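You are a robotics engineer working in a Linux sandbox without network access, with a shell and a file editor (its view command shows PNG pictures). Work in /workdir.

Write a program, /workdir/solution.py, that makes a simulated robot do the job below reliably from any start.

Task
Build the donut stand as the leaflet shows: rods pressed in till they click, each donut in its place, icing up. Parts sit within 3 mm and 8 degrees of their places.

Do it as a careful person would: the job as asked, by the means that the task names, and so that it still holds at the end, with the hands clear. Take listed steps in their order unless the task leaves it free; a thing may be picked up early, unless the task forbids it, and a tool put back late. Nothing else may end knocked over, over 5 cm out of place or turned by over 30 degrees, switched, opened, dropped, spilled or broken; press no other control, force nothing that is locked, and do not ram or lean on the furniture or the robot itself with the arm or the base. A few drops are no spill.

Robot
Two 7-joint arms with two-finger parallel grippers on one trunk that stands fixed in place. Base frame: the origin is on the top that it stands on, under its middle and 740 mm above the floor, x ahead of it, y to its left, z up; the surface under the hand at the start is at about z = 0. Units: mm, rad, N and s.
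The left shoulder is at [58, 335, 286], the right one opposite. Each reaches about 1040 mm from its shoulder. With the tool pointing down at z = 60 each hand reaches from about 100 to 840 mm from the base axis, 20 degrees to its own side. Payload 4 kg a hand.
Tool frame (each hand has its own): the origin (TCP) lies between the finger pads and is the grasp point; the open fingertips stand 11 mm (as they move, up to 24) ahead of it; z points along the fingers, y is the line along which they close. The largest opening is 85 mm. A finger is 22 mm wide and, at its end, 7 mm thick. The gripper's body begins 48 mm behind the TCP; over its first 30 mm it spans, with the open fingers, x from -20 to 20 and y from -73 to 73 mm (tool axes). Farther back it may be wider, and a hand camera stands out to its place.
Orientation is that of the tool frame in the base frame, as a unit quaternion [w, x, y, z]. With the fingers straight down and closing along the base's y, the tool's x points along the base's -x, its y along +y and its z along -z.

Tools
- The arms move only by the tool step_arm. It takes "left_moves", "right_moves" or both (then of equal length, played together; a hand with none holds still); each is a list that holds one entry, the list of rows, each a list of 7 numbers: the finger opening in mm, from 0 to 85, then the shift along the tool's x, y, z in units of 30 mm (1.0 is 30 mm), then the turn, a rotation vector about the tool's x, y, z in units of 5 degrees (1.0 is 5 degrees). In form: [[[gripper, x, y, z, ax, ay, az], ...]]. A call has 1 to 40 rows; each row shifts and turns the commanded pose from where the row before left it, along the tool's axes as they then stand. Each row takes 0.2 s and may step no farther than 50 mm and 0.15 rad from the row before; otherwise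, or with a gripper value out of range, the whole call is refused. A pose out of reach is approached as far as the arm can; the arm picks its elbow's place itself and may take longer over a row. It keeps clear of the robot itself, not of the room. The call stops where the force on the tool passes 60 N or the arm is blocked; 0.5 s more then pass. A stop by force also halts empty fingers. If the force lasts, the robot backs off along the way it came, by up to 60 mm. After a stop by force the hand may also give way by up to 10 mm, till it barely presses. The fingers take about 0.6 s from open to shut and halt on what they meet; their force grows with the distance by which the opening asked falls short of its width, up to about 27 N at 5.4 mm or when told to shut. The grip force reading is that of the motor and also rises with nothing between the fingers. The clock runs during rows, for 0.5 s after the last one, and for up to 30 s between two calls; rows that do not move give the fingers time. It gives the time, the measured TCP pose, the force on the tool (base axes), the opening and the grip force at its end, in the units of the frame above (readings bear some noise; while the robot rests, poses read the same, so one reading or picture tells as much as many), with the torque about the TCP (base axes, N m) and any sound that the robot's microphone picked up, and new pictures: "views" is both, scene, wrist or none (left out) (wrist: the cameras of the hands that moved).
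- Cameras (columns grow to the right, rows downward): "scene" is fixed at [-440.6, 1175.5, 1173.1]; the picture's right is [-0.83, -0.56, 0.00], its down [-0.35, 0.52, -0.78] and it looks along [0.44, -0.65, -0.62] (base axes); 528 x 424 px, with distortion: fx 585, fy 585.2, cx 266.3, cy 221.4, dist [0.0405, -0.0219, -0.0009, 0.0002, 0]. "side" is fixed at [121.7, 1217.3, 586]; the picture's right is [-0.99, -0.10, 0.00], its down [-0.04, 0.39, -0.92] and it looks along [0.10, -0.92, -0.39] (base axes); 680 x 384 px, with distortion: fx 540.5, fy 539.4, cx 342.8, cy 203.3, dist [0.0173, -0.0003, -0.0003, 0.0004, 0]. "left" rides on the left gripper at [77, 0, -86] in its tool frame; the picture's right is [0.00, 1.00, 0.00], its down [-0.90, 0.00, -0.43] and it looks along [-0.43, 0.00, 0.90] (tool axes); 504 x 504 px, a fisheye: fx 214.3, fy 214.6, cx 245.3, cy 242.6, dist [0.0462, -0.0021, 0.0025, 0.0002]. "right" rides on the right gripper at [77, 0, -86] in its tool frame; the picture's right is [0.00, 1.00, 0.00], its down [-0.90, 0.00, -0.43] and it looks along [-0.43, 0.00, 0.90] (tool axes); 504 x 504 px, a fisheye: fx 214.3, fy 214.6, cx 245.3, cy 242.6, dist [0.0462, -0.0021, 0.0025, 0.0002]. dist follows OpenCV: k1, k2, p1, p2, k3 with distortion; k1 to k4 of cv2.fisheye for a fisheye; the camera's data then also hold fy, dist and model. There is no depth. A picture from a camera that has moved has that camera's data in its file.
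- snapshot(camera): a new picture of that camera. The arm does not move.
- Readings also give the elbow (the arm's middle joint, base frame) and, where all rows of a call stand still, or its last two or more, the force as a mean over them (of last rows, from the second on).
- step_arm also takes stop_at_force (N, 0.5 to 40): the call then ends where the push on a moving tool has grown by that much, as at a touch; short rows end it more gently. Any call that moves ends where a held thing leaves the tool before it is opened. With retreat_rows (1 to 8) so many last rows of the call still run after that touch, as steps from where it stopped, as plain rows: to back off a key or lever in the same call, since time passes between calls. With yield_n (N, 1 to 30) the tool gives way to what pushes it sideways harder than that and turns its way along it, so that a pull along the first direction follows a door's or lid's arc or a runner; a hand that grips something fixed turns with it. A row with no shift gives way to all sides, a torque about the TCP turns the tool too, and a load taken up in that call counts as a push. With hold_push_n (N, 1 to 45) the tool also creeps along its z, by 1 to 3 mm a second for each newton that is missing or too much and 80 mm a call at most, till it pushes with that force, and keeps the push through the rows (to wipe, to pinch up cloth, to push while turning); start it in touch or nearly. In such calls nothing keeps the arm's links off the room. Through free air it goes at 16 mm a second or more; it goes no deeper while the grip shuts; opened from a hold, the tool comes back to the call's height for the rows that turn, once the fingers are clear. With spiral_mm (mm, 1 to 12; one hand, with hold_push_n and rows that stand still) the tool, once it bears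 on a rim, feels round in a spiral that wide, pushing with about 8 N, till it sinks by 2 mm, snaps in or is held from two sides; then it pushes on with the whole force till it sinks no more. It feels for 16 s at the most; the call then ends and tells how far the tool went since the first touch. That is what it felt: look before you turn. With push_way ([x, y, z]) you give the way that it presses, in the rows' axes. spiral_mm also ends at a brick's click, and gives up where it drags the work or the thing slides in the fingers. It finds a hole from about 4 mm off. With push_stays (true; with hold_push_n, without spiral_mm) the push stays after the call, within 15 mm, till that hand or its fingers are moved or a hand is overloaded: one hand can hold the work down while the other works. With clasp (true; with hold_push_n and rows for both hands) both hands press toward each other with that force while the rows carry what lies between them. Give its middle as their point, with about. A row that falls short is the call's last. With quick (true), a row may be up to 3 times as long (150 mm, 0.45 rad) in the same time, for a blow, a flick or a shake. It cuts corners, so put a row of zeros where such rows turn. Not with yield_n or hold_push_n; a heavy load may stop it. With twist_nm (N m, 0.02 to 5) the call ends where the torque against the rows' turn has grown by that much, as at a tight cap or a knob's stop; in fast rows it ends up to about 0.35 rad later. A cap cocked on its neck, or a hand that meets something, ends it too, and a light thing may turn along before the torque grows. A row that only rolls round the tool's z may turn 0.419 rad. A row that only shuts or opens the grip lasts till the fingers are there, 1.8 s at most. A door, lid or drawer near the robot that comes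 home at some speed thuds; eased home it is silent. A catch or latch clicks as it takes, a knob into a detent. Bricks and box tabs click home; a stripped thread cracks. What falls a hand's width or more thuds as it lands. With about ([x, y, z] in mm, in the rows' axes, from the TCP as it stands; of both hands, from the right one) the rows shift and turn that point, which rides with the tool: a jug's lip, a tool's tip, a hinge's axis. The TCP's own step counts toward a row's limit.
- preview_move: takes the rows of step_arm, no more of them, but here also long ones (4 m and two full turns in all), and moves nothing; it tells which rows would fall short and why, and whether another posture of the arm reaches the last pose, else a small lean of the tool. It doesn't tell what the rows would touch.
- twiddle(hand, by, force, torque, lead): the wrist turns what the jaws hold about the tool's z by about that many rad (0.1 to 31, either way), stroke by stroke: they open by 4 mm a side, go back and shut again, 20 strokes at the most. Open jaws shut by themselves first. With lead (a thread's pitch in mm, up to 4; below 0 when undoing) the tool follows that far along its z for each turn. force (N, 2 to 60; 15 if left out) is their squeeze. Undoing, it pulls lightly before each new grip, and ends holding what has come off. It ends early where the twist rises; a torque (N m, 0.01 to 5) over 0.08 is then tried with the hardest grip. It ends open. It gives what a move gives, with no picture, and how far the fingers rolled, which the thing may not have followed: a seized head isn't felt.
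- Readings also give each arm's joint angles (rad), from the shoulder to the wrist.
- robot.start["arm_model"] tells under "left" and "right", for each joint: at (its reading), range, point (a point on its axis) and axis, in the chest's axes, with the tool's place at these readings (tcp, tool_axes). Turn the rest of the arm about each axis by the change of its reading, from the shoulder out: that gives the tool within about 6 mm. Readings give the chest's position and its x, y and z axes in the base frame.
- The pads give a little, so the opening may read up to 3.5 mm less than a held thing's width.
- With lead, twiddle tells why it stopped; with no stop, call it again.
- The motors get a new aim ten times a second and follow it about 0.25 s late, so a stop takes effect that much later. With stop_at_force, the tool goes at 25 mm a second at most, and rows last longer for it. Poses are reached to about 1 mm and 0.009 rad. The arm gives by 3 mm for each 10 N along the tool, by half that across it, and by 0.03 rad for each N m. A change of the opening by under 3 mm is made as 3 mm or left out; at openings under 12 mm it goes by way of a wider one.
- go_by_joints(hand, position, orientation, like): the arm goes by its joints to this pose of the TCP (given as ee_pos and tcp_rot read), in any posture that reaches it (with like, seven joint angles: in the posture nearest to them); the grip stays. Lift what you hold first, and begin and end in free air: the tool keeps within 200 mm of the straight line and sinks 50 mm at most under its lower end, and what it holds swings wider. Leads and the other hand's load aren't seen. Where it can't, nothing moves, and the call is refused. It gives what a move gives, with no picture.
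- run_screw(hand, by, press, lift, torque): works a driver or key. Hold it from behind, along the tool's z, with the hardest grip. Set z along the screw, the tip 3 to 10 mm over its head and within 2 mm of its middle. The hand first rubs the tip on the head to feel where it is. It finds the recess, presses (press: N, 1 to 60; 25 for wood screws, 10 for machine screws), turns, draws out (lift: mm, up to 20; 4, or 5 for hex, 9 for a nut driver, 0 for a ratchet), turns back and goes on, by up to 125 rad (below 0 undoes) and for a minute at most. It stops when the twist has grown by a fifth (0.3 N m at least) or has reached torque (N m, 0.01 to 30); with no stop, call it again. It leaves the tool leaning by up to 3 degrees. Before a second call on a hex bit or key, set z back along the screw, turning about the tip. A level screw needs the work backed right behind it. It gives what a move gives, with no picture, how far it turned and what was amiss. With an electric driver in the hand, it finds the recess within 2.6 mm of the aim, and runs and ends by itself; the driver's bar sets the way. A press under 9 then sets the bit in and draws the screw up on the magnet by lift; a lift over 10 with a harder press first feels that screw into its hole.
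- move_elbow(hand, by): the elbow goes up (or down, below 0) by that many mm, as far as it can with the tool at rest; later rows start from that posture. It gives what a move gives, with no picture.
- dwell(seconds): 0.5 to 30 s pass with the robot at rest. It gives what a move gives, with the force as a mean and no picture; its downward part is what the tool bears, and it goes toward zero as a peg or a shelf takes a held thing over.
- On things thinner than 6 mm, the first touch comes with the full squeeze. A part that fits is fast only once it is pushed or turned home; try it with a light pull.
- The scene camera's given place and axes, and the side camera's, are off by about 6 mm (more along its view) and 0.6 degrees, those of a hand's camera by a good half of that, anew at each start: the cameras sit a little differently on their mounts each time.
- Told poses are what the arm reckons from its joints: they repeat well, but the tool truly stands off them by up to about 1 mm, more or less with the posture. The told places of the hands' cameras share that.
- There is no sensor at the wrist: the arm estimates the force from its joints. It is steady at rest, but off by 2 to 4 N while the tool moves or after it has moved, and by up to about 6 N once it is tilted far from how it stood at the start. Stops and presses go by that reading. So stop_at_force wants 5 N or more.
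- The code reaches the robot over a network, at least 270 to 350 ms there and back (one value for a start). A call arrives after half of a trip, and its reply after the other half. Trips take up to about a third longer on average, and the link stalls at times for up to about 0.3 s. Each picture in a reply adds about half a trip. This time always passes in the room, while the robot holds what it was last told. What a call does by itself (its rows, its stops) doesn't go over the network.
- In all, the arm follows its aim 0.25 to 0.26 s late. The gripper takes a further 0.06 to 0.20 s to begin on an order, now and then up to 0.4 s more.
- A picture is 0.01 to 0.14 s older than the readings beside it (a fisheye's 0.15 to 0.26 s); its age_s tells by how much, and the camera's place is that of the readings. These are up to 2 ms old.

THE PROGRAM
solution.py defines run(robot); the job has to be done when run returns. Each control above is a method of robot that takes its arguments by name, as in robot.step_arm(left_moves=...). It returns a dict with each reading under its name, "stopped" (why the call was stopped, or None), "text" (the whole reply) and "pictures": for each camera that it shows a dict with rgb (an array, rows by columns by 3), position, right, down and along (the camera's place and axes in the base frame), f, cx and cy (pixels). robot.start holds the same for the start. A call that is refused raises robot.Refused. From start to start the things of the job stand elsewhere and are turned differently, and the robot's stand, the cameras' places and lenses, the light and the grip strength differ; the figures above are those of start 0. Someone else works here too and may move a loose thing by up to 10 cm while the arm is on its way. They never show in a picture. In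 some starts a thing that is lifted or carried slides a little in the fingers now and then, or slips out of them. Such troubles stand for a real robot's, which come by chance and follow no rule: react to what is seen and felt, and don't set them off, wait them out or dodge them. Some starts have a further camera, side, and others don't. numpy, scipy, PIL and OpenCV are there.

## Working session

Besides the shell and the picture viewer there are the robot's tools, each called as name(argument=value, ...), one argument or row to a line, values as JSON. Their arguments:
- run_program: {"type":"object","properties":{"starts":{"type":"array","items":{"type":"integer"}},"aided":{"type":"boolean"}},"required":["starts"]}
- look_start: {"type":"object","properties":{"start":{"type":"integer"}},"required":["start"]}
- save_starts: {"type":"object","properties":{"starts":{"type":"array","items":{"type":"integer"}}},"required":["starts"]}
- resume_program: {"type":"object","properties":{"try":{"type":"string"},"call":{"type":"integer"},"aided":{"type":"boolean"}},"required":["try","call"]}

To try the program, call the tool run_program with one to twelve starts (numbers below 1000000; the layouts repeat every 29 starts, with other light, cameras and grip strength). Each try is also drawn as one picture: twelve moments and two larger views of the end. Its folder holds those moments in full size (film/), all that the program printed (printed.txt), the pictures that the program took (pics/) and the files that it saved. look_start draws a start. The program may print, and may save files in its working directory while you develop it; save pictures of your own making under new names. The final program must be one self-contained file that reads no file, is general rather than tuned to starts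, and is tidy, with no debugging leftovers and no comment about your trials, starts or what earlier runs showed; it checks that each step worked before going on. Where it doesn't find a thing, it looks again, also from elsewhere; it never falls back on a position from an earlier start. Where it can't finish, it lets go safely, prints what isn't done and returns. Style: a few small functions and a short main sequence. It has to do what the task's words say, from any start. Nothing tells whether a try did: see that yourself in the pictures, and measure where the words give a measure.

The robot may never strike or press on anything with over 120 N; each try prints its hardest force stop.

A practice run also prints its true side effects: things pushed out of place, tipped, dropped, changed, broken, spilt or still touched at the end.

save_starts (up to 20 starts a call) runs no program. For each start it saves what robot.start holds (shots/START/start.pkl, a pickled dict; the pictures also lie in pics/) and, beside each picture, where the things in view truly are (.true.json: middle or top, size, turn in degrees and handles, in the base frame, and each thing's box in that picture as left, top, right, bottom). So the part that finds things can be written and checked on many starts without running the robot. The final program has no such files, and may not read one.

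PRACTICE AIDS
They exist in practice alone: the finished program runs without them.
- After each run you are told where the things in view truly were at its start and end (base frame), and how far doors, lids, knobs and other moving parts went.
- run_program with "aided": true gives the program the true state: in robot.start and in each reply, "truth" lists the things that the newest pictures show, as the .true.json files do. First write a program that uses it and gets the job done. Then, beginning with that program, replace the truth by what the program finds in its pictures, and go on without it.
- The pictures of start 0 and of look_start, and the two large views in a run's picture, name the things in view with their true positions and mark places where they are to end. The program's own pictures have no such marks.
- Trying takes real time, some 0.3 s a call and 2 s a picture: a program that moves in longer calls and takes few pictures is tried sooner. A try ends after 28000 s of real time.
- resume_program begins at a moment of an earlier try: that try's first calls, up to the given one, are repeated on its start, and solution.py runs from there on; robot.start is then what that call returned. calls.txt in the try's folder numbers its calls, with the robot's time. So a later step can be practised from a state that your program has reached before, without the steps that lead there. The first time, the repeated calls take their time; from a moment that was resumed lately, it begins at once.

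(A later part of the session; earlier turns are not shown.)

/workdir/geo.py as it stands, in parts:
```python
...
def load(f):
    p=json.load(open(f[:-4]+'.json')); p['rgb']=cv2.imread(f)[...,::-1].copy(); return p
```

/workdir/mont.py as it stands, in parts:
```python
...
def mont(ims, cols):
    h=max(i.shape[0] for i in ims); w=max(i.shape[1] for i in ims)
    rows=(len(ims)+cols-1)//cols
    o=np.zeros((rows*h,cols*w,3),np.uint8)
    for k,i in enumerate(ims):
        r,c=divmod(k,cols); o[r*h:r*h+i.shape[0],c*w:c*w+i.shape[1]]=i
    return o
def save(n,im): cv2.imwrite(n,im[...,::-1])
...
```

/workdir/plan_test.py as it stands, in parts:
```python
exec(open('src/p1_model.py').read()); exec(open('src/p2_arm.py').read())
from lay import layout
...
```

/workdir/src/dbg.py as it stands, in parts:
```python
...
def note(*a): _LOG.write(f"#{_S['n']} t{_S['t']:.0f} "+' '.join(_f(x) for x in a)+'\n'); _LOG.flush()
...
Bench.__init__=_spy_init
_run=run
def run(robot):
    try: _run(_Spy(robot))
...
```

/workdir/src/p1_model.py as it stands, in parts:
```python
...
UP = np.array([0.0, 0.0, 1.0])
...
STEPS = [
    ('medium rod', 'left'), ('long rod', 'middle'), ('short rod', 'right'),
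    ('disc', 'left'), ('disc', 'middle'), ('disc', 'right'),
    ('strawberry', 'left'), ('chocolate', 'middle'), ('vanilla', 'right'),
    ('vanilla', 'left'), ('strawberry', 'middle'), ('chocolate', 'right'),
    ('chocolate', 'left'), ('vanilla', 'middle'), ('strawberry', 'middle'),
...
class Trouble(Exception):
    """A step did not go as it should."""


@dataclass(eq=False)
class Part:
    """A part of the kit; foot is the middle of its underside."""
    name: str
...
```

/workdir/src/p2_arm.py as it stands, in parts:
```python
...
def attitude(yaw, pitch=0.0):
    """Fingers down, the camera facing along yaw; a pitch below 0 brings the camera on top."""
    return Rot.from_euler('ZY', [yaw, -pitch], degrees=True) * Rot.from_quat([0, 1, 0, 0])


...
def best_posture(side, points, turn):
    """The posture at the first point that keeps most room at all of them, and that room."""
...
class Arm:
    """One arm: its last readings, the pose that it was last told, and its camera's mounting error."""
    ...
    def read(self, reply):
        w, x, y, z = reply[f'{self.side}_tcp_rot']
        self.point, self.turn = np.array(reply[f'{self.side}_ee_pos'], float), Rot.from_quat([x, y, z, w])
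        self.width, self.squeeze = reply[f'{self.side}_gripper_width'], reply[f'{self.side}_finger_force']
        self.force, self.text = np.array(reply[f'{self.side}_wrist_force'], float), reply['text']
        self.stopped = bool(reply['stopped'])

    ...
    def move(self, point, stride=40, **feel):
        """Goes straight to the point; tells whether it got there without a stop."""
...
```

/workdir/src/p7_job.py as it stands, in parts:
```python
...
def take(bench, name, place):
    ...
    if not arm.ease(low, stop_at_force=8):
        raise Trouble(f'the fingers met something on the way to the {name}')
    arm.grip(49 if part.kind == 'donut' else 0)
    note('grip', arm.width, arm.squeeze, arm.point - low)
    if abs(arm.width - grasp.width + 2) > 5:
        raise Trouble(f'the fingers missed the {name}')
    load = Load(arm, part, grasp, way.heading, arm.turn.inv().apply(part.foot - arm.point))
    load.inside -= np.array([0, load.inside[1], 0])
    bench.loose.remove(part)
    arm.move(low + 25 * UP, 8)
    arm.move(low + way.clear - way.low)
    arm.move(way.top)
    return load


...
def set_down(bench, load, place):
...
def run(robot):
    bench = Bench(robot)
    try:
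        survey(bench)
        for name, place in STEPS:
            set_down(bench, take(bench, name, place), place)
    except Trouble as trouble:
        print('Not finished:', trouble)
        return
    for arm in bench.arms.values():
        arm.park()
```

```bash
cd /workdir && ls runs/012_start0 runs/012_start0/film runs/012_start0/pics | head -80; cat runs/012_start0/printed.txt | tail; head -60 runs/012_start0/log.txt | cut -c1-200
```

```text
runs/012_start0:
calls.txt
data.pkl
film
film.png
log.txt
pics
printed.txt
solution.py

runs/012_start0/film:
00_0s.png
01_15s.png
02_30s.png
03_41s.png
04_64s.png
05_97s.png
06_118s.png
07_147s.png
08_177s.png
09_186s.png
10_207s.png
11_230s.png

runs/012_start0/pics:
000_left.json
000_left.png
000_right.json
000_right.png
000_scene.json
000_scene.png
000_side.json
000_side.png
006_right.json
006_right.png
009_right.json
009_right.png
013_left.json
013_left.png
016_left.json
016_left.png
018_left.json
018_left.png
023_left.json
023_left.png
028_left.json
028_left.png
033_left.json
033_left.png
038_left.json
038_left.png
044_right.json
044_right.png
046_right.json
046_right.png
051_right.json
051_right.png
056_right.json
056_right.png
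061_right.json
061_right.png
066_right.json
066_right.png
073_right.json
073_right.png
087_right.json
087_right.png
Not finished: the rod did not click
#1 t1  . step l [494.90 223.90 300.80] F [-0.40 0.60 -0.70] w 85.20 0.20 
#2 t9  . go_b l [200.20 649.90 349.80] F [0.10 -1.40 0.10] w 85.20 0.00 
#3 t15  . go_b r [329.90 -619.40 330.20] F [0.50 0.80 2.20] w 85.20 0.10 
#4 t15 picture 0
#5 t20  . go_b r [329.80 -199.30 330.20] F [1.10 -1.30 0.40] w 85.20 0.10 
#6 t20 picture 1
#7 t25  . go_b r [200.30 -650.10 349.60] F [1.90 1.30 0.40] w 85.20 0.00 
#8 t30  . go_b l [329.80 219.50 330.10] F [0.10 0.60 -0.30] w 85.20 0.10 
#9 t30 picture 2
#10 t41  . go_b l [335.10 37.00 250.20] F [0.00 -0.20 0.90] w 85.20 0.10 
#11 t41 picture 3
#12 t44  . step l [335.20 37.50 133.30] F [-0.90 -1.50 2.60] w 85.20 0.00 
#13 t44 picture 4
#14 t46  . step l [334.70 37.20 250.70] F [0.70 0.40 0.00] w 85.20 0.00 
#15 t53  . go_b l [260.20 80.60 249.80] F [0.20 -2.80 1.10] w 85.20 0.10 
#16 t54  . step l [259.80 80.70 133.90] F [-0.20 -0.30 2.00] w 85.20 0.00 
#17 t54 picture 5
#18 t57  . step l [259.80 80.10 250.80] F [-0.30 -0.70 -1.00] w 85.20 0.10 
#19 t64  . go_b l [260.00 -6.10 249.60] F [0.60 -0.20 0.90] w 85.20 0.00 
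#20 t66  . step l [259.70 -5.90 133.70] F [-1.10 0.10 1.10] w 85.20 0.10 
#21 t66 picture 6
#22 t68  . step l [260.20 -6.10 250.00] F [-0.90 -0.10 -0.60] w 85.20 0.00 
#23 t80  . go_b l [370.00 86.00 250.30] F [-0.70 -0.40 -2.20] w 85.20 0.10 
#24 t82  . step l [369.90 86.10 93.90] F [0.60 0.20 0.80] w 85.20 0.00 
#25 t82 picture 7
#26 t85  . step l [370.30 86.90 250.40] F [-0.10 1.00 -1.30] w 85.20 0.00 
#27 t97  . go_b l [200.10 -11.80 249.70] F [-0.40 0.40 -0.30] w 85.20 0.00 
#28 t99  . step l [199.90 -11.90 93.60] F [0.70 0.40 2.30] w 85.20 0.00 
#29 t99 picture 8
#30 t102  . step l [199.90 -11.50 250.80] F [0.80 -0.30 -0.50] w 85.20 0.00 
#31 t111  . go_b l [199.70 650.10 349.80] F [1.20 -1.50 0.50] w 85.20 0.10 
#32 t118  . go_b r [328.90 38.40 249.60] F [0.30 -2.40 1.40] w 85.20 0.00 
#33 t118 picture 9
#34 t120  . step r [329.40 39.20 134.10] F [-1.20 0.00 1.00] w 85.20 0.10 
#35 t120 picture 10
#36 t123  . step r [329.10 38.50 250.50] F [-1.60 -0.50 1.00] w 85.20 0.00 
#37 t136  . go_b r [254.40 82.20 250.00] F [-0.90 -2.20 2.10] w 85.20 0.00 
#38 t138  . step r [254.30 82.70 133.80] F [-0.50 -0.70 2.90] w 85.20 0.00 
#39 t138 picture 11
#40 t140  . step r [254.00 82.20 250.50] F [0.80 -0.90 1.20] w 85.20 0.10 
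#41 t147  . go_b r [253.60 -4.00 250.10] F [-0.10 -0.90 0.70] w 85.20 0.10 
#42 t149  . step r [253.60 -4.50 133.60] F [-2.40 -1.00 0.10] w 85.20 0.00 
#43 t149 picture 12
#44 t151  . step r [253.80 -4.50 250.20] F [-0.50 -2.00 -0.20] w 85.20 0.10 
#45 t159  . go_b r [247.60 109.40 249.60] F [2.40 -2.80 0.40] w 85.20 0.10 
#46 t161  . step r [254.00 134.00 93.40] F [-0.60 -2.10 1.60] w 85.20 0.00 
#47 t161 picture 13
#48 t164  . step r [247.60 109.20 249.40] F [0.00 0.50 0.70] w 85.20 0.00 
#49 t177  . go_b r [304.70 -55.90 249.30] F [-2.50 -2.10 3.00] w 85.20 0.00 
#50 t179  . step r [305.10 -55.70 94.70] F [-2.20 -1.40 1.50] w 85.20 0.00 
#51 t179 picture 14
#52 t182  . step r [305.00 -55.50 249.30] F [-1.20 -1.20 0.00] w 85.20 0.00 
#52 t182 take medium rod right 0 8 40 0.69
#53 t186  . step r [305.00 -55.50 249.30] F [-1.10 -1.10 0.10] w 24.40 0.10 
#54 t191  . go_b r [358.00 -259.60 303.00] F [-1.00 0.20 1.70] w 24.40 0.10 
#55 t193  . step r [358.10 -259.40 254.30] F [-1.30 -0.70 1.90] w 24.40 0.00 
#56 t195  . step r [357.60 -259.60 157.10] F [-1.00 -0.70 1.90] w 24.40 0.20 
#57 t195 picture 15
#57 t195 rack [-3.83 -0.75 1.68 0.01] 1.00
#58 t196  . step r [357.50 -259.70 157.40] F [0.50 -0.50 0.90] w 24.40 0.10 
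```

View /workdir/runs/012_start0/film.png

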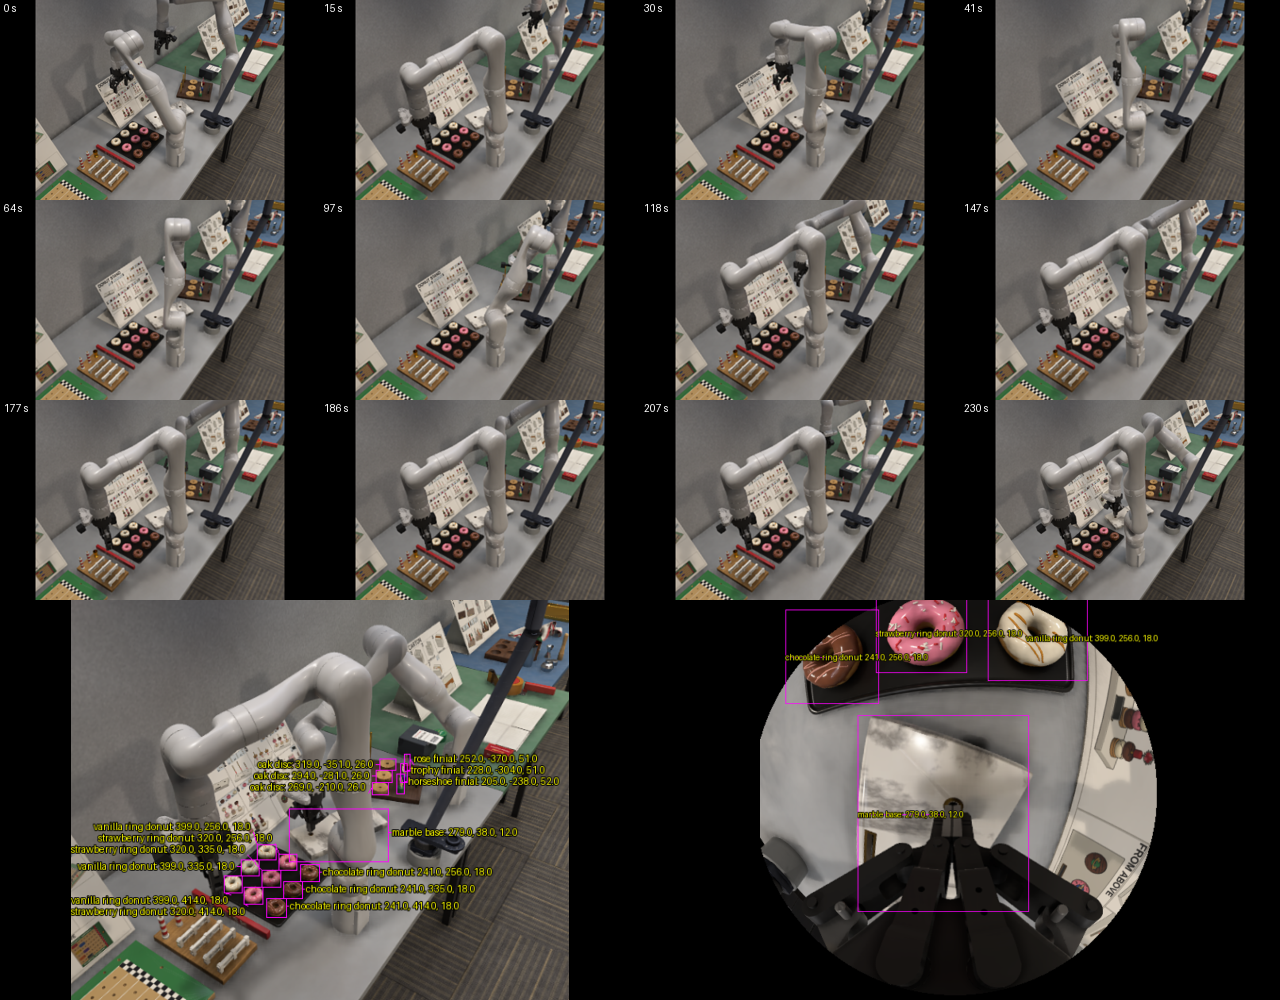

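```bash
cd /workdir && sed -n 55,75p runs/012_start0/calls.txt | cut -c1-250; cat mont.py; python3 -c "
import pickle
d=pickle.load(open('runs/012_start0/data.pkl','rb'))
for t in d[-1]['truth']: print(t)
" | cut -c1-250
```

```text
55 193.4 s step_arm
56 194.9 s step_arm
57 195.2 s snapshot
58 196.5 s step_arm
59 197.5 s step_arm
60 198.6 s step_arm
61 201.0 s step_arm
62 202.9 s step_arm
63 204.7 s step_arm
64 206.2 s step_arm
65 207.4 s step_arm
66 212.8 s go_by_joints
67 214.0 s step_arm
68 215.2 s step_arm
69 215.6 s snapshot
70 216.9 s step_arm
71 217.9 s step_arm
72 218.9 s step_arm
73 220.8 s step_arm
74 221.8 s step_arm
75 222.8 s step_arm
import pickle, numpy as np, cv2, sys
def mont(ims, cols):
    h=max(i.shape[0] for i in ims); w=max(i.shape[1] for i in ims)
    rows=(len(ims)+cols-1)//cols
    o=np.zeros((rows*h,cols*w,3),np.uint8)
    for k,i in enumerate(ims):
        r,c=divmod(k,cols); o[r*h:r*h+i.shape[0],c*w:c*w+i.shape[1]]=i
    return o
def save(n,im): cv2.imwrite(n,im[...,::-1])
def st(i): return pickle.load(open(f'/workdir/shots/{i}/start.pkl','rb'))
{'name': 'marble base', 'centre': [279.0, 38.0, 12.0], 'size': [290.0, 135.0, 24.0], 'yaw': -113.0, 'tilt': 0, 'foot_top_z': [0.0, 24.0]}
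{'name': 'oak disc', 'centre': [269.0, -210.0, 26.0], 'size': [56.0, 53.0, 11.0], 'yaw': -70.0, 'tilt': 0, 'foot_top_z': [20.0, 31.0]}
{'name': 'strawberry ring donut', 'centre': [320.0, 414.0, 18.0], 'size': [54.0, 51.0, 26.0], 'yaw': -129.0, 'tilt': 0, 'foot_top_z': [5.0, 31.0]}
{'name': 'vanilla ring donut', 'centre': [399.0, 414.0, 18.0], 'size': [54.0, 51.0, 26.0], 'yaw': -82.0, 'tilt': 0, 'foot_top_z': [5.0, 31.0]}
{'name': 'chocolate ring donut', 'centre': [241.0, 414.0, 18.0], 'size': [54.0, 51.0, 26.0], 'yaw': -35.0, 'tilt': 0, 'foot_top_z': [5.0, 31.0]}
{'name': 'horseshoe finial', 'centre': [205.0, -238.0, 52.0], 'size': [39.0, 23.0, 64.0], 'yaw': -70.0, 'tilt': 0, 'foot_top_z': [20.0, 85.0]}
{'name': 'oak disc', 'centre': [294.0, -281.0, 26.0], 'size': [56.0, 53.0, 11.0], 'yaw': -70.0, 'tilt': 0, 'foot_top_z': [20.0, 31.0]}
{'name': 'chocolate ring donut', 'centre': [241.0, 335.0, 18.0], 'size': [54.0, 51.0, 26.0], 'yaw': 153.0, 'tilt': 0, 'foot_top_z': [5.0, 31.0]}
{'name': 'strawberry ring donut', 'centre': [320.0, 335.0, 18.0], 'size': [54.0, 51.0, 26.0], 'yaw': -160.0, 'tilt': 0, 'foot_top_z': [5.0, 31.0]}
{'name': 'vanilla ring donut', 'centre': [399.0, 335.0, 18.0], 'size': [54.0, 51.0, 26.0], 'yaw': -113.0, 'tilt': 0, 'foot_top_z': [5.0, 31.0]}
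{'name': 'strawberry ring donut', 'centre': [320.0, 256.0, 18.0], 'size': [54.0, 51.0, 26.0], 'yaw': -66.0, 'tilt': 0, 'foot_top_z': [5.0, 31.0]}
{'name': 'trophy finial', 'centre': [228.0, -304.0, 51.0], 'size': [42.0, 23.0, 62.0], 'yaw': -70.0, 'tilt': 0, 'foot_top_z': [20.0, 82.0]}
{'name': 'oak disc', 'centre': [319.0, -351.0, 26.0], 'size': [56.0, 53.0, 11.0], 'yaw': -70.0, 'tilt': 0, 'foot_top_z': [20.0, 31.0]}
{'name': 'vanilla ring donut', 'centre': [399.0, 256.0, 18.0], 'size': [54.0, 51.0, 26.0], 'yaw': 122.0, 'tilt': 0, 'foot_top_z': [5.0, 31.0]}
{'name': 'chocolate ring donut', 'centre': [241.0, 256.0, 18.0], 'size': [54.0, 51.0, 26.0], 'yaw': 169.0, 'tilt': 0, 'foot_top_z': [5.0, 31.0]}
{'name': 'rose finial', 'centre': [252.0, -370.0, 51.0], 'size': [42.0, 23.0, 61.0], 'yaw': -70.0, 'tilt': 0, 'foot_top_z': [20.0, 81.0]}
```

```bash
cd /workdir && python3 -c "
import cv2,numpy as np
from mont import *
a=[cv2.imread(f'runs/012_start0/film/{n}')[...,::-1] for n in ('09_186s.png','10_207s.png','11_230s.png')]
print(a[0].shape)
a=[cv2.resize(x[110:260,270:420],None,fx=3.3,fy=3.3,interpolation=cv2.INTER_CUBIC) for x in a]
b=[cv2.imread(f'runs/012_start0/pics/{n}_right.png')[...,::-1] for n in ('073','087')]
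save('v/a.png',mont(a+b,3))
"
```

```text
(400, 640, 3)
```

View /workdir/v/a.png

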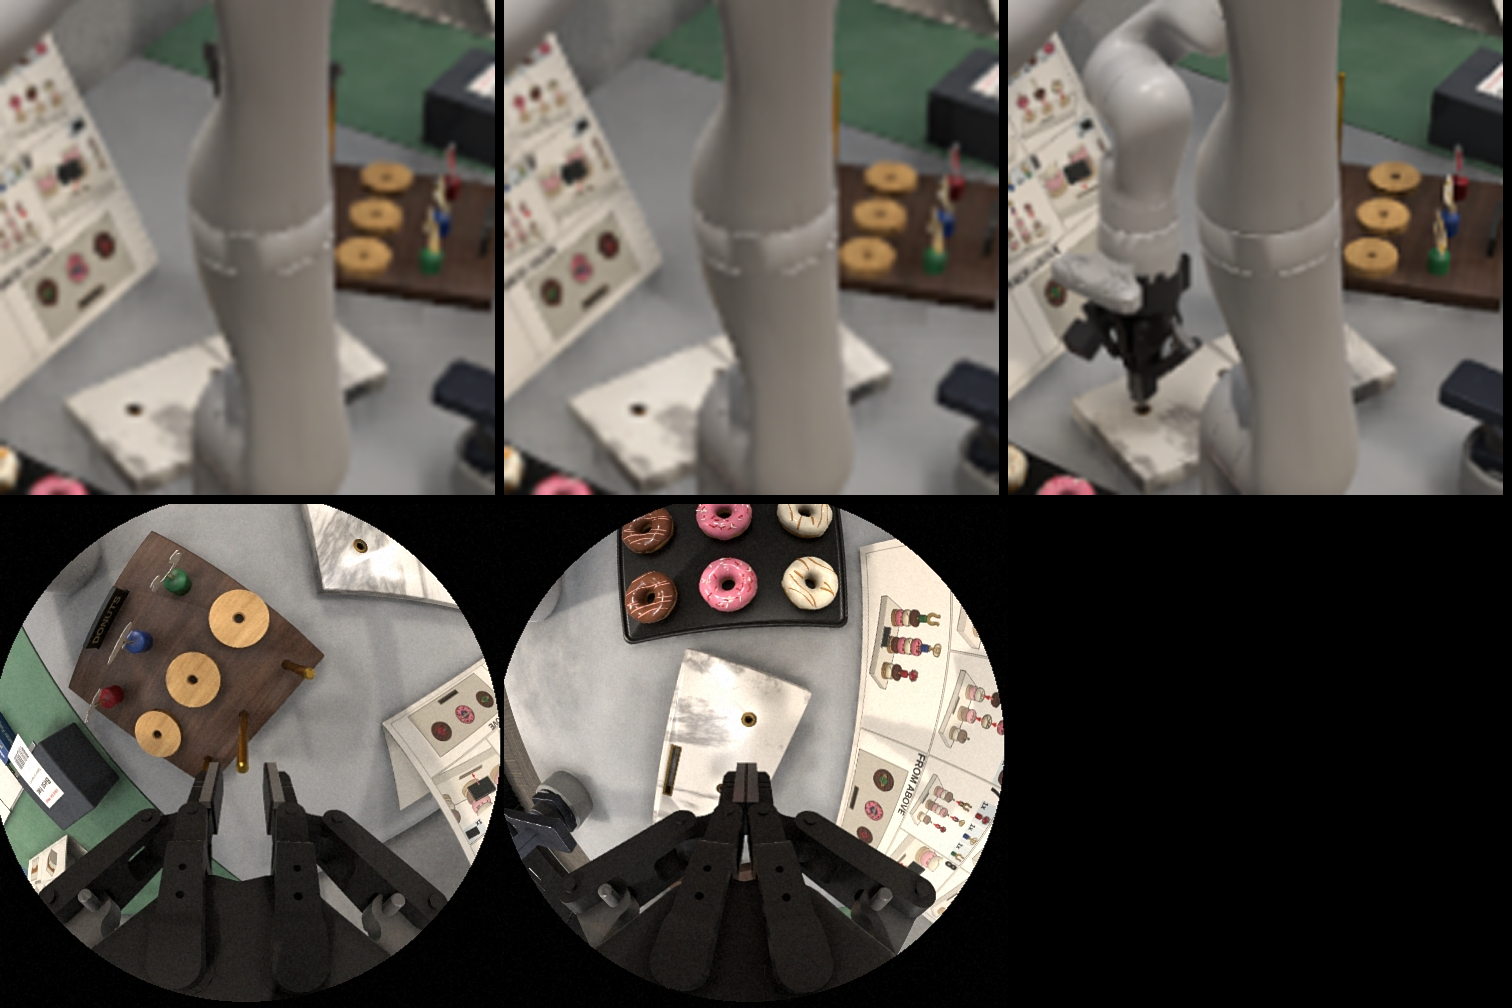

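```bash
cd /workdir && cat > solution.py <<'E'
def run(robot):
    robot.snapshot(camera='right')
    r=robot.step_arm(right_moves=[[[60,0,0,1.0,0,0,0]]*2],views='both')
    print(r['text'][-600:])
E
```

```text
(no output)
```

resume_program(
  try="012_start0",
  call=65,
  aided=true,
)

```text
start 0: the program ran to its end; ended at 210 s after 2 calls; force stops 0; side effects: none; picture: runs/013_start0/film.png
truly, at the start (base frame, mm): marble base middle [279.0, 38.0, 12.0], turned -113.0 degrees; oak disc middle [269.0, -210.0, 26.0], turned -70.0 degrees; strawberry ring donut middle [320.0, 414.0, 18.0], turned -129.0 degrees; vanilla ring donut middle [399.0, 414.0, 18.0], turned -82.0 degrees; chocolate ring donut middle [241.0, 414.0, 18.0], turned -35.0 degrees; horseshoe finial middle [205.0, -238.0, 52.0], turned -70.0 degrees; oak disc middle [294.0, -281.0, 26.0], turned -70.0 degrees; chocolate ring donut middle [241.0, 335.0, 18.0], turned 153.0 degrees; strawberry ring donut middle [320.0, 335.0, 18.0], turned -160.0 degrees; vanilla ring donut middle [399.0, 335.0, 18.0], turned -113.0 degrees; strawberry ring donut middle [320.0, 256.0, 18.0], turned -66.0 degrees; trophy finial middle [228.0, -304.0, 51.0], turned -70.0 degrees; oak disc middle [319.0, -351.0, 26.0], turned -70.0 degrees; vanilla ring donut middle [399.0, 256.0, 18.0], turned 122.0 degrees; chocolate ring donut middle [241.0, 256.0, 18.0], turned 169.0 degrees; rose finial middle [252.0, -370.0, 51.0], turned -70.0 degrees
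truly, at the end (base frame, mm): marble base middle [279.0, 38.0, 12.0], turned -113.0 degrees; oak disc middle [269.0, -210.0, 26.0], turned -70.0 degrees; strawberry ring donut middle [320.0, 414.0, 18.0], turned -129.0 degrees; vanilla ring donut middle [399.0, 414.0, 18.0], turned -82.0 degrees; chocolate ring donut middle [241.0, 414.0, 18.0], turned -35.0 degrees; horseshoe finial middle [205.0, -238.0, 52.0], turned -70.0 degrees; oak disc middle [294.0, -281.0, 26.0], turned -70.0 degrees; chocolate ring donut middle [241.0, 335.0, 18.0], turned 153.0 degrees; strawberry ring donut middle [320.0, 335.0, 18.0], turned -160.0 degrees; vanilla ring donut middle [399.0, 335.0, 18.0], turned -113.0 degrees; strawberry ring donut middle [320.0, 256.0, 18.0], turned -66.0 degrees; trophy finial middle [228.0, -304.0, 51.0], turned -70.0 degrees; oak disc middle [319.0, -351.0, 26.0], turned -70.0 degrees; vanilla ring donut middle [399.0, 256.0, 18.0], turned 122.0 degrees; chocolate ring donut middle [241.0, 256.0, 18.0], turned 169.0 degrees; rose finial middle [252.0, -370.0, 51.0], turned -70.0 degrees
left_finger_force: 0.0
left_joint angles: [-1.073, 0.087, 0.096, 1.63, -0.005, 1.424, 0.122]
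left_elbow: [72.8, 364.8, 705.1]
right_ee_pos: [357.6, -259.7, 243.2]
right_tcp_rot: [0.0, 0.262, 0.965, 0.001]
right_wrist_force: [-0.9, -0.2, 1.5]
right_ft_torque: [-0.04, 0.09, 0.24]
right_gripper_width: 60.0
right_finger_force: 0.0
right_joint angles: [2.086, -0.351, 1.578, 2.033, 0.387, 1.133, 1.932]
right_elbow: [138.0, -445.0, 682.9]
right joints allow a turn about the tool's z of: [5.411, -2.094]
chest position: [-0.1, -0.1, 285.8]
chest axes: [[1.0, 0.0, 0.0], [0.0, 1.0, 0.0], [0.0, 0.0, 1.0]]
```

```bash
cd /workdir && ls runs/013_start0/pics | tail; python3 -c "
import cv2,numpy as np,glob
from mont import *
f=sorted(glob.glob('runs/013_start0/pics/*_right.png'))[-1]
save('v/a.png',cv2.resize(cv2.imread(f)[...,::-1][20:300,80:400],None,fx=2.5,fy=2.5,interpolation=cv2.INTER_CUBIC))
"
```

```text
085_right.json
085_right.png
086_right.json
086_right.png
086_scene.json
086_scene.png
```

View /workdir/v/a.png

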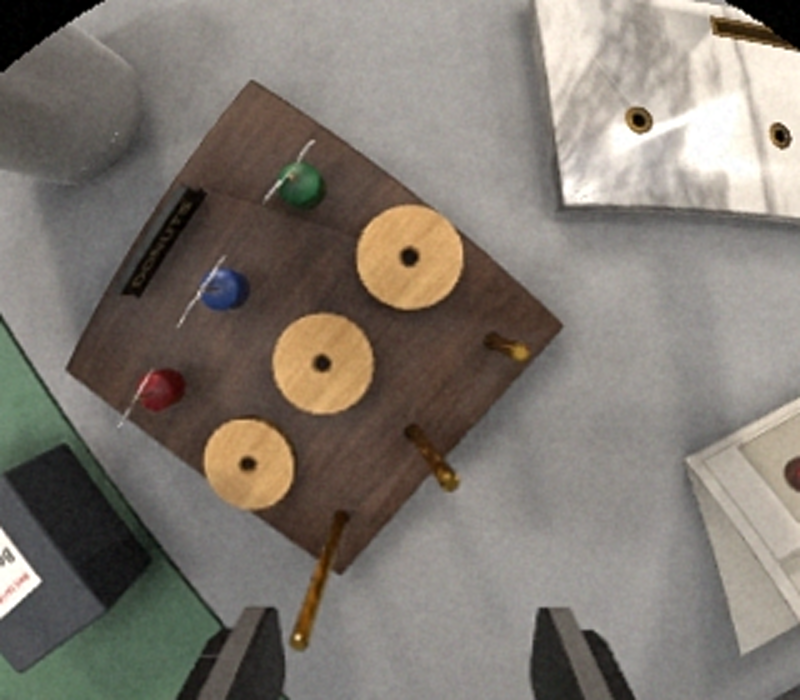

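```bash
cd /workdir && cat build.sh && python3 - <<'E'
import re
s=open('src/p7_job.py').read()
s=s.replace("""    bench.loose.remove(part)
    arm.move(low + 25 * UP, 8)
    arm.move(low + way.clear - way.low)
    arm.move(way.top)
    return load
""","""    held = arm.width
    for point, stride in ((low + 25 * UP, 8), (low + way.clear - way.low, 40), (way.top, 40)):
        arm.move(point, stride)
        if arm.stopped or arm.width < held - 3:
            arm.move(low + way.clear - way.low)
            arm.move(way.top)
            raise Slip(f'the {name} slipped out of the fingers')
    bench.loose.remove(part)
    return load
""")
s=s.replace("""            set_down(bench, take(bench, name, place), place)
""","""            do_step(bench, name, place)
""")
s=s.replace("""def run(robot):""","""def do_step(bench, name, place):
    for _ in range(3):
        try:
            return set_down(bench, take(bench, name, place), place)
        except Slip as trouble:
            note('TROUBLE', trouble)
    raise Trouble('slips')


def run(robot):""")
open('src/p7_job.py','w').write(s)
s=open('src/p1_model.py').read()
s=s.replace('''    """A step did not go as it should."""
''','''    """A step did not go as it should."""


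class Slip(Trouble):
    """A part left the fingers."""
''')
open('src/p1_model.py','w').write(s)
s=open('src/dbg.py').read()
s=s.replace("_run=run\n","""_STATES={}
def _state(b):
    P=lambda ps:[(q.name,q.foot.tolist(),float(q.yaw)) for q in ps]
    return dict(arms={k:(a.aim.tolist(),a.facing.as_quat().tolist(),float(a.opening),a.mounting.tolist()) for k,a in b.arms.items()},
        base=b.base.tolist(),rack=b.rack.tolist(),busy=b.busy,loose=P(b.loose),built=P(b.built),fences=[tuple(map(float,f)) for f in b.fences])
_do=do_step
def do_step(b,name,place):
    _S['step']=(name,place); _STATES[len(b.built)]=(_S['n'],_state(b)); _pk.dump(_STATES,open('states.pkl','wb'))
    note('STEP',len(b.built),name,place)
    return _do(b,name,place)
if RESUME:
    _S['n']=RESUME[0]; STEPS=STEPS[len(RESUME[1]['built']):]
    def survey(b):
        st=RESUME[1]
        for k,(aim,q,o,m) in st['arms'].items():
            a=b.arms[k]; a.aim,a.facing,a.opening=np.array(aim),Rot.from_quat(q),o; a.mounting[:]=m
        b.base,b.rack,b.busy,b.fences=np.array(st['base']),np.array(st['rack']),st['busy'],st['fences']
        b.loose,b.built=([Part(n,np.array(f),y) for n,f,y in st[k]] for k in ('loose','built'))
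if COUNT: STEPS=STEPS[:COUNT]
_run=run
""")
open('src/dbg.py','w').write(s)
E
cat > build.sh <<'E'
#!/bin/bash
# ./build.sh [final] | [RUN STEP [COUNT]]
cd /workdir
if [ "$1" = final ]; then cat src/p[0-9]*.py | grep -v '^ *note(' | sed -e :a -e '/^\n*$/{$d;N;ba' -e '}' > solution.py; exit; fi
cat src/p[0-9]*.py > solution.py
python3 - "$@" >> solution.py <<'P'
import sys,pickle,glob
a=sys.argv[1:]; R=None; C=0
if a and a[0]!='-':
    d=glob.glob(f'/workdir/runs/{a[0]}*')[0]; R=pickle.load(open(d+'/states.pkl','rb'))[int(a[1])]
    print('resume',d,'call',R[0],file=sys.stderr)
if len(a)>2: C=int(a[2])
print(f'RESUME={R!r}\nCOUNT={C}')
P
cat src/dbg.py >> solution.py
python3 -m py_compile solution.py
E
chmod +x build.sh; ./build.sh - 0 6
```

```text
#!/bin/bash
cd /workdir; cat src/p[0-9]_*.py > solution.py; [ "$1" = final ] || cat src/dbg.py >> solution.py; python3 -m py_compile solution.py
```

run_program(
  starts=[0],
  aided=true,
)

```text
start 0: the program ran to its end; ended at 209 s after 67 calls; force stops 0; side effects: ds rod0 is still touched; picture: runs/014_start0/film.png
truly, at the start (base frame, mm): marble base middle [279.0, 38.0, 12.0], turned -113.0 degrees; oak disc middle [269.0, -210.0, 26.0], turned -70.0 degrees; strawberry ring donut middle [320.0, 414.0, 18.0], turned -129.0 degrees; vanilla ring donut middle [399.0, 414.0, 18.0], turned -82.0 degrees; chocolate ring donut middle [241.0, 414.0, 18.0], turned -35.0 degrees; horseshoe finial middle [205.0, -238.0, 52.0], turned -70.0 degrees; oak disc middle [294.0, -281.0, 26.0], turned -70.0 degrees; chocolate ring donut middle [241.0, 335.0, 18.0], turned 153.0 degrees; strawberry ring donut middle [320.0, 335.0, 18.0], turned -160.0 degrees; vanilla ring donut middle [399.0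, 335.0, 18.0], turned -113.0 degrees; strawberry ring donut middle [320.0, 256.0, 18.0], turned -66.0 degrees; trophy finial middle [228.0, -304.0, 51.0], turned -70.0 degrees; oak disc middle [319.0, -351.0, 26.0], turned -70.0 degrees; vanilla ring donut middle [399.0, 256.0, 18.0], turned 122.0 degrees; chocolate ring donut middle [241.0, 256.0, 18.0], turned 169.0 degrees; rose finial middle [252.0, -370.0, 51.0], turned -70.0 degrees
truly, at the end (base frame, mm): marble base middle [279.0, 38.0, 12.0], turned -113.0 degrees; oak disc middle [269.0, -210.0, 26.0], turned -70.0 degrees; strawberry ring donut middle [320.0, 414.0, 18.0], turned -129.0 degrees; vanilla ring donut middle [399.0, 414.0, 18.0], turned -82.0 degrees; chocolate ring donut middle [241.0, 414.0, 18.0], turned -35.0 degrees; horseshoe finial middle [205.0, -238.0, 52.0], turned -70.0 degrees; oak disc middle [294.0, -281.0, 26.0], turned -70.0 degrees; chocolate ring donut middle [241.0, 335.0, 18.0], turned 153.0 degrees; strawberry ring donut middle [320.0, 335.0, 18.0], turned -160.0 degrees; vanilla ring donut middle [399.0, 335.0, 18.0], turned -113.0 degrees; strawberry ring donut middle [320.0, 256.0, 18.0], turned -66.0 degrees; trophy finial middle [228.0, -304.0, 51.0], turned -70.0 degrees; oak disc middle [319.0, -351.0, 26.0], turned -70.0 degrees; vanilla ring donut middle [399.0, 256.0, 18.0], turned 122.0 degrees; chocolate ring donut middle [241.0, 256.0, 18.0], turned 169.0 degrees; rose finial middle [252.0, -370.0, 51.0], turned -70.0 degrees
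Not finished: the right arm finds no way to [330. 119. 303.]
```

```bash
cd /workdir; tail -n 18 runs/014_start0/log.txt | cut -c1-400; diff <(cut -c1-150 runs/012_start0/log.txt | head -60) <(cut -c1-150 runs/014_start0/log.txt | head -60) | head -20
```

```text
#53 t187  . step r [305.00 -55.40 250.00] F [-0.20 -0.30 0.60] w 24.40 0.10 
#54 t193  . go_b r [357.70 -259.20 303.20] F [-1.30 1.00 0.30] w 24.40 0.00 
#55 t194  . step r [358.00 -259.80 254.20] F [0.40 -0.70 3.70] w 24.40 0.00 
#56 t196  . step r [357.30 -259.70 156.50] F [-0.50 -0.80 1.80] w 24.40 0.10 
#57 t196 picture 15
#57 t196 rack [-4.01 -0.47 1.57 -0.77] 1.00
#58 t198  . step r [357.50 -259.60 156.80] F [0.60 -1.60 2.20] w 24.40 0.10 
#59 t199  . step r [353.20 -259.30 142.30] F [0.60 -1.70 -0.40] w 24.40 0.10 
#60 t200  . step r [353.60 -258.30 127.20] F [0.20 -0.80 2.10] w 24.40 0.10 
#61 t202  . step r [353.50 -258.90 87.30] F [0.20 -0.80 2.10] w 24.40 0.00 
#62 t204  . step r [353.50 -258.90 87.40] F [0.90 -1.00 2.50] w 8.00 26.80 
#62 t204 grip 8.00 26.80 [0.20 0.03 0.40]
#63 t206  . step r [353.00 -258.10 112.10] F [-0.80 -0.60 -0.60] w 8.00 27.10 
#64 t207  . step r [353.50 -258.60 253.80] F [2.80 -1.70 -0.10] w 8.00 26.60 
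#65 t208  . step r [358.10 -259.60 303.10] F [0.10 -1.60 0.50] w 8.00 27.00 
#65 t208 set left 20 0.34
#66 t208 REFUSED go_by_joints it found no way there; nothing moved
#67 t208 REFUSED go_by_joints it found no way there; nothing moved
5c5
< #5 t20  . go_b r [329.80 -199.30 330.20] F [1.10 -1.30 0.40] w 85.20 0.10 
---
> #5 t20  . go_b r [330.20 -199.40 329.60] F [0.90 -1.70 0.80] w 85.20 0.10 
7,8c7,8
< #7 t25  . go_b r [200.30 -650.10 349.60] F [1.90 1.30 0.40] w 85.20 0.00 
< #8 t30  . go_b l [329.80 219.50 330.10] F [0.10 0.60 -0.30] w 85.20 0.10 
---
> #7 t25  . go_b r [199.80 -650.30 349.80] F [0.60 0.10 1.20] w 85.20 0.00 
> #8 t30  . go_b l [329.90 220.20 329.90] F [0.10 1.10 -0.30] w 85.20 0.10 
10,12c10,12
< #10 t41  . go_b l [335.10 37.00 250.20] F [0.00 -0.20 0.90] w 85.20 0.10 
< #11 t41 picture 3
< #12 t44  . step l [335.20 37.50 133.30] F [-0.90 -1.50 2.60] w 85.20 0.00 
---
> #10 t42  . go_b l [335.00 40.10 249.80] F [-0.40 0.10 0.70] w 85.20 0.10 
> #11 t42 picture 3
> #12 t44  . step l [335.30 40.40 133.30] F [-1.60 -1.20 1.80] w 85.20 0.10 
14,20c14,20
< #14 t46  . step l [334.70 37.20 250.70] F [0.70 0.40 0.00] w 85.20 0.00 
```

```bash
cd /workdir && cat src/p1_model.py src/p2_arm.py > solution.py && cat >> solution.py <<'E'
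def run(robot):
    a=Arm(robot,'right'); a.opening=0
    print(robot.start['right_joint angles'])
    def tr(name,p,turn,like=True):
        x,y,z,w=turn.as_quat().tolist(); p=np.array(p,float)
        kw={}
        if like is True: kw['like']=[float(q) for q in best_posture('right',[p],turn)[0]]
        elif like: kw['like']=like
        try:
            r=robot.go_by_joints(hand='right',position=p.tolist(),orientation=[w,x,y,z],**kw)
            print(name,'ok',r['time_s'],r['right_joint angles'],np.round(kw.get('like',0),2)); return True
        except robot.Refused as e: print(name,e,np.round(kw.get('like',0),2))
    T=attitude(-92.9)
    tr('target',[330,119,303],T) or tr('target nolike',[330,119,303],T,False) or tr('up',a.point+50*UP,a.turn,list(robot.start['right_joint angles'])) and tr('target',[330,119,353],T)
E
```

```text
(no output)
```

resume_program(
  try="014_start0",
  call=65,
)

```text
start 0: the program ran to its end; ended at 213 s after 2 calls; force stops 0; side effects: ds rod0 is still touched; picture: runs/015_start0/film.png
truly, at the start (base frame, mm): marble base middle [279.0, 38.0, 12.0], turned -113.0 degrees; oak disc middle [269.0, -210.0, 26.0], turned -70.0 degrees; strawberry ring donut middle [320.0, 414.0, 18.0], turned -129.0 degrees; vanilla ring donut middle [399.0, 414.0, 18.0], turned -82.0 degrees; chocolate ring donut middle [241.0, 414.0, 18.0], turned -35.0 degrees; horseshoe finial middle [205.0, -238.0, 52.0], turned -70.0 degrees; oak disc middle [294.0, -281.0, 26.0], turned -70.0 degrees; chocolate ring donut middle [241.0, 335.0, 18.0], turned 153.0 degrees; strawberry ring donut middle [320.0, 335.0, 18.0], turned -160.0 degrees; vanilla ring donut middle [399.0, 335.0, 18.0], turned -113.0 degrees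; strawberry ring donut middle [320.0, 256.0, 18.0], turned -66.0 degrees; trophy finial middle [228.0, -304.0, 51.0], turned -70.0 degrees; oak disc middle [319.0, -351.0, 26.0], turned -70.0 degrees; vanilla ring donut middle [399.0, 256.0, 18.0], turned 122.0 degrees; chocolate ring donut middle [241.0, 256.0, 18.0], turned 169.0 degrees; rose finial middle [252.0, -370.0, 51.0], turned -70.0 degrees
truly, at the end (base frame, mm): marble base middle [279.0, 38.0, 12.0], turned -113.0 degrees; oak disc middle [269.0, -210.0, 26.0], turned -70.0 degrees; strawberry ring donut middle [320.0, 414.0, 18.0], turned -129.0 degrees; vanilla ring donut middle [399.0, 414.0, 18.0], turned -82.0 degrees; chocolate ring donut middle [241.0, 414.0, 18.0], turned -35.0 degrees; horseshoe finial middle [205.0, -238.0, 52.0], turned -70.0 degrees; oak disc middle [294.0, -281.0, 26.0], turned -70.0 degrees; chocolate ring donut middle [241.0, 335.0, 18.0], turned 153.0 degrees; strawberry ring donut middle [320.0, 335.0, 18.0], turned -160.0 degrees; vanilla ring donut middle [399.0, 335.0, 18.0], turned -113.0 degrees; strawberry ring donut middle [320.0, 256.0, 18.0], turned -66.0 degrees; trophy finial middle [228.0, -304.0, 51.0], turned -70.0 degrees; oak disc middle [319.0, -351.0, 26.0], turned -70.0 degrees; vanilla ring donut middle [399.0, 256.0, 18.0], turned 122.0 degrees; chocolate ring donut middle [241.0, 256.0, 18.0], turned 169.0 degrees; rose finial middle [252.0, -370.0, 51.0], turned -70.0 degrees
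[-1.642, -0.255, -1.548, 1.833, -0.265, 1.323, 1.374]
target it found no way there; nothing moved [ 1.03  0.53 -0.    1.16 -0.    1.45  0.49]
target nolike ok 212.4 [-1.632, -0.733, -1.986, 1.136, -0.663, 1.642, 0.991] 0
```

```bash
cd /workdir && cat > fk.py <<'E'
import numpy as np
from mont import st
from scipy.spatial.transform import Rotation as Rot
M=st(0)['arm_model']
def fk(side,q):
    m=M[side]; J=m['joints'] if 'joints' in m else m
    R=np.eye(3); t=np.zeros(3)
    for j,a in zip(J,q):
        r=Rot.from_rotvec(np.array(j['axis'])*(a-j['at'])).as_matrix(); p=np.array(j['point'])
        t=t+R@(p-r@p); R=R@r
    return R@np.array(m['tcp'])+t+[0,0,285.8], R@np.array(m['tool_axes']).T
if __name__=='__main__':
    print({k:(v if k!='joints' else '') for k,v in M['right'].items()})
    a=np.array([-1.642, -0.255, -1.548, 1.833, -0.265, 1.323, 1.374])
    for b in ([ 1.03,0.53,0,1.16,0,1.45,0.49],[0.2,0.15,0,1.6,0,1.4,-0.2]):
        for s in np.linspace(0,1,6):
            p,R=fk('right',a+(np.array(b)-a)*s); print(p.round(),R[:,2].round(2))
E
python3 fk.py
```

```text
{'at': [0.09879, 0.33214, -0.55432, 1.38527, 0.17558, 1.47096, 2.49617], 'range': [[-3.05433, 3.05433], [-2.19911, 2.19911], [-3.05433, 3.05433], [0.03491, 2.53073], [-3.05433, 3.05433], [-2.04204, 2.04204], [-3.05433, 3.05433]], 'point': [[60.0, -330.0, -128.3], [60.5, -335.3, 0.0], [129.4, -334.9, 198.9], [194.0, -323.1, 398.9], [356.0, -193.2, 379.5], [440.1, -129.7, 369.2], [440.5, -129.7, 201.7]], 'axis': [[0.0, 0.0, 1.0], [-0.0986, 0.9951, 0.0], [-0.3245, -0.0322, -0.9453], [-0.579, 0.797, 0.1717], [-0.795, -0.5987, 0.0981], [-0.6017, 0.7987, -0.0022], [-0.0026, 0.0008, 1.0]], 'slides': [False, False, False, False, False, False, False], 'tcp': [440.8, -129.8, 59.7], 'tool_axes': [[-1.0, -0.0001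, -0.0026], [-0.0001, 1.0, -0.0008], [0.0026, -0.0008, -1.0]]}Traceback (most recent call last):
  File "/workdir/fk.py", line 17, in <module>
    p,R=fk('right',a+(np.array(b)-a)*s); print(p.round(),R[:,2].round(2))
        ~~^^^^^^^^^^^^^^^^^^^^^^^^^^^^^
  File "/workdir/fk.py", line 9, in fk
    r=Rot.from_rotvec(np.array(j['axis'])*(a-j['at'])).as_matrix(); p=np.array(j['point'])
                               ~^^^^^^^^
TypeError: string indices must be integers, not 'str'
```

```bash
cd /workdir && python3 - <<'E'
s=open('fk.py').read()
s=s.replace("J=m['joints'] if 'joints' in m else m","J=[dict(at=a,axis=x,point=p) for a,x,p in zip(m['at'],m['axis'],m['point'])]").replace("    print({k:(v if k!='joints' else '') for k,v in M['right'].items()})\n","")
open('fk.py','w').write(s)
E
python3 fk.py
```

```text
[ 358. -259.  303.] [ 0.  0. -1.]
[ 375. -208.  369.] [ 0.11  0.13 -0.99]
[ 392. -155.  399.] [ 0.09  0.25 -0.97]
[404. -82. 389.] [-0.01  0.26 -0.96]
[390.  15. 349.] [-0.07  0.16 -0.98]
[329. 121. 302.] [ 0.  0. -1.]
[ 358. -259.  303.] [ 0.  0. -1.]
[ 362. -259.  341.] [ 0.08  0.04 -1.  ]
[ 371. -264.  362.] [ 0.1   0.08 -0.99]
[ 385. -267.  364.] [ 0.08  0.1  -0.99]
[ 403. -265.  353.] [ 0.03  0.08 -1.  ]
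[ 422. -255.  336.] [-0.01 -0.   -1.  ]
```

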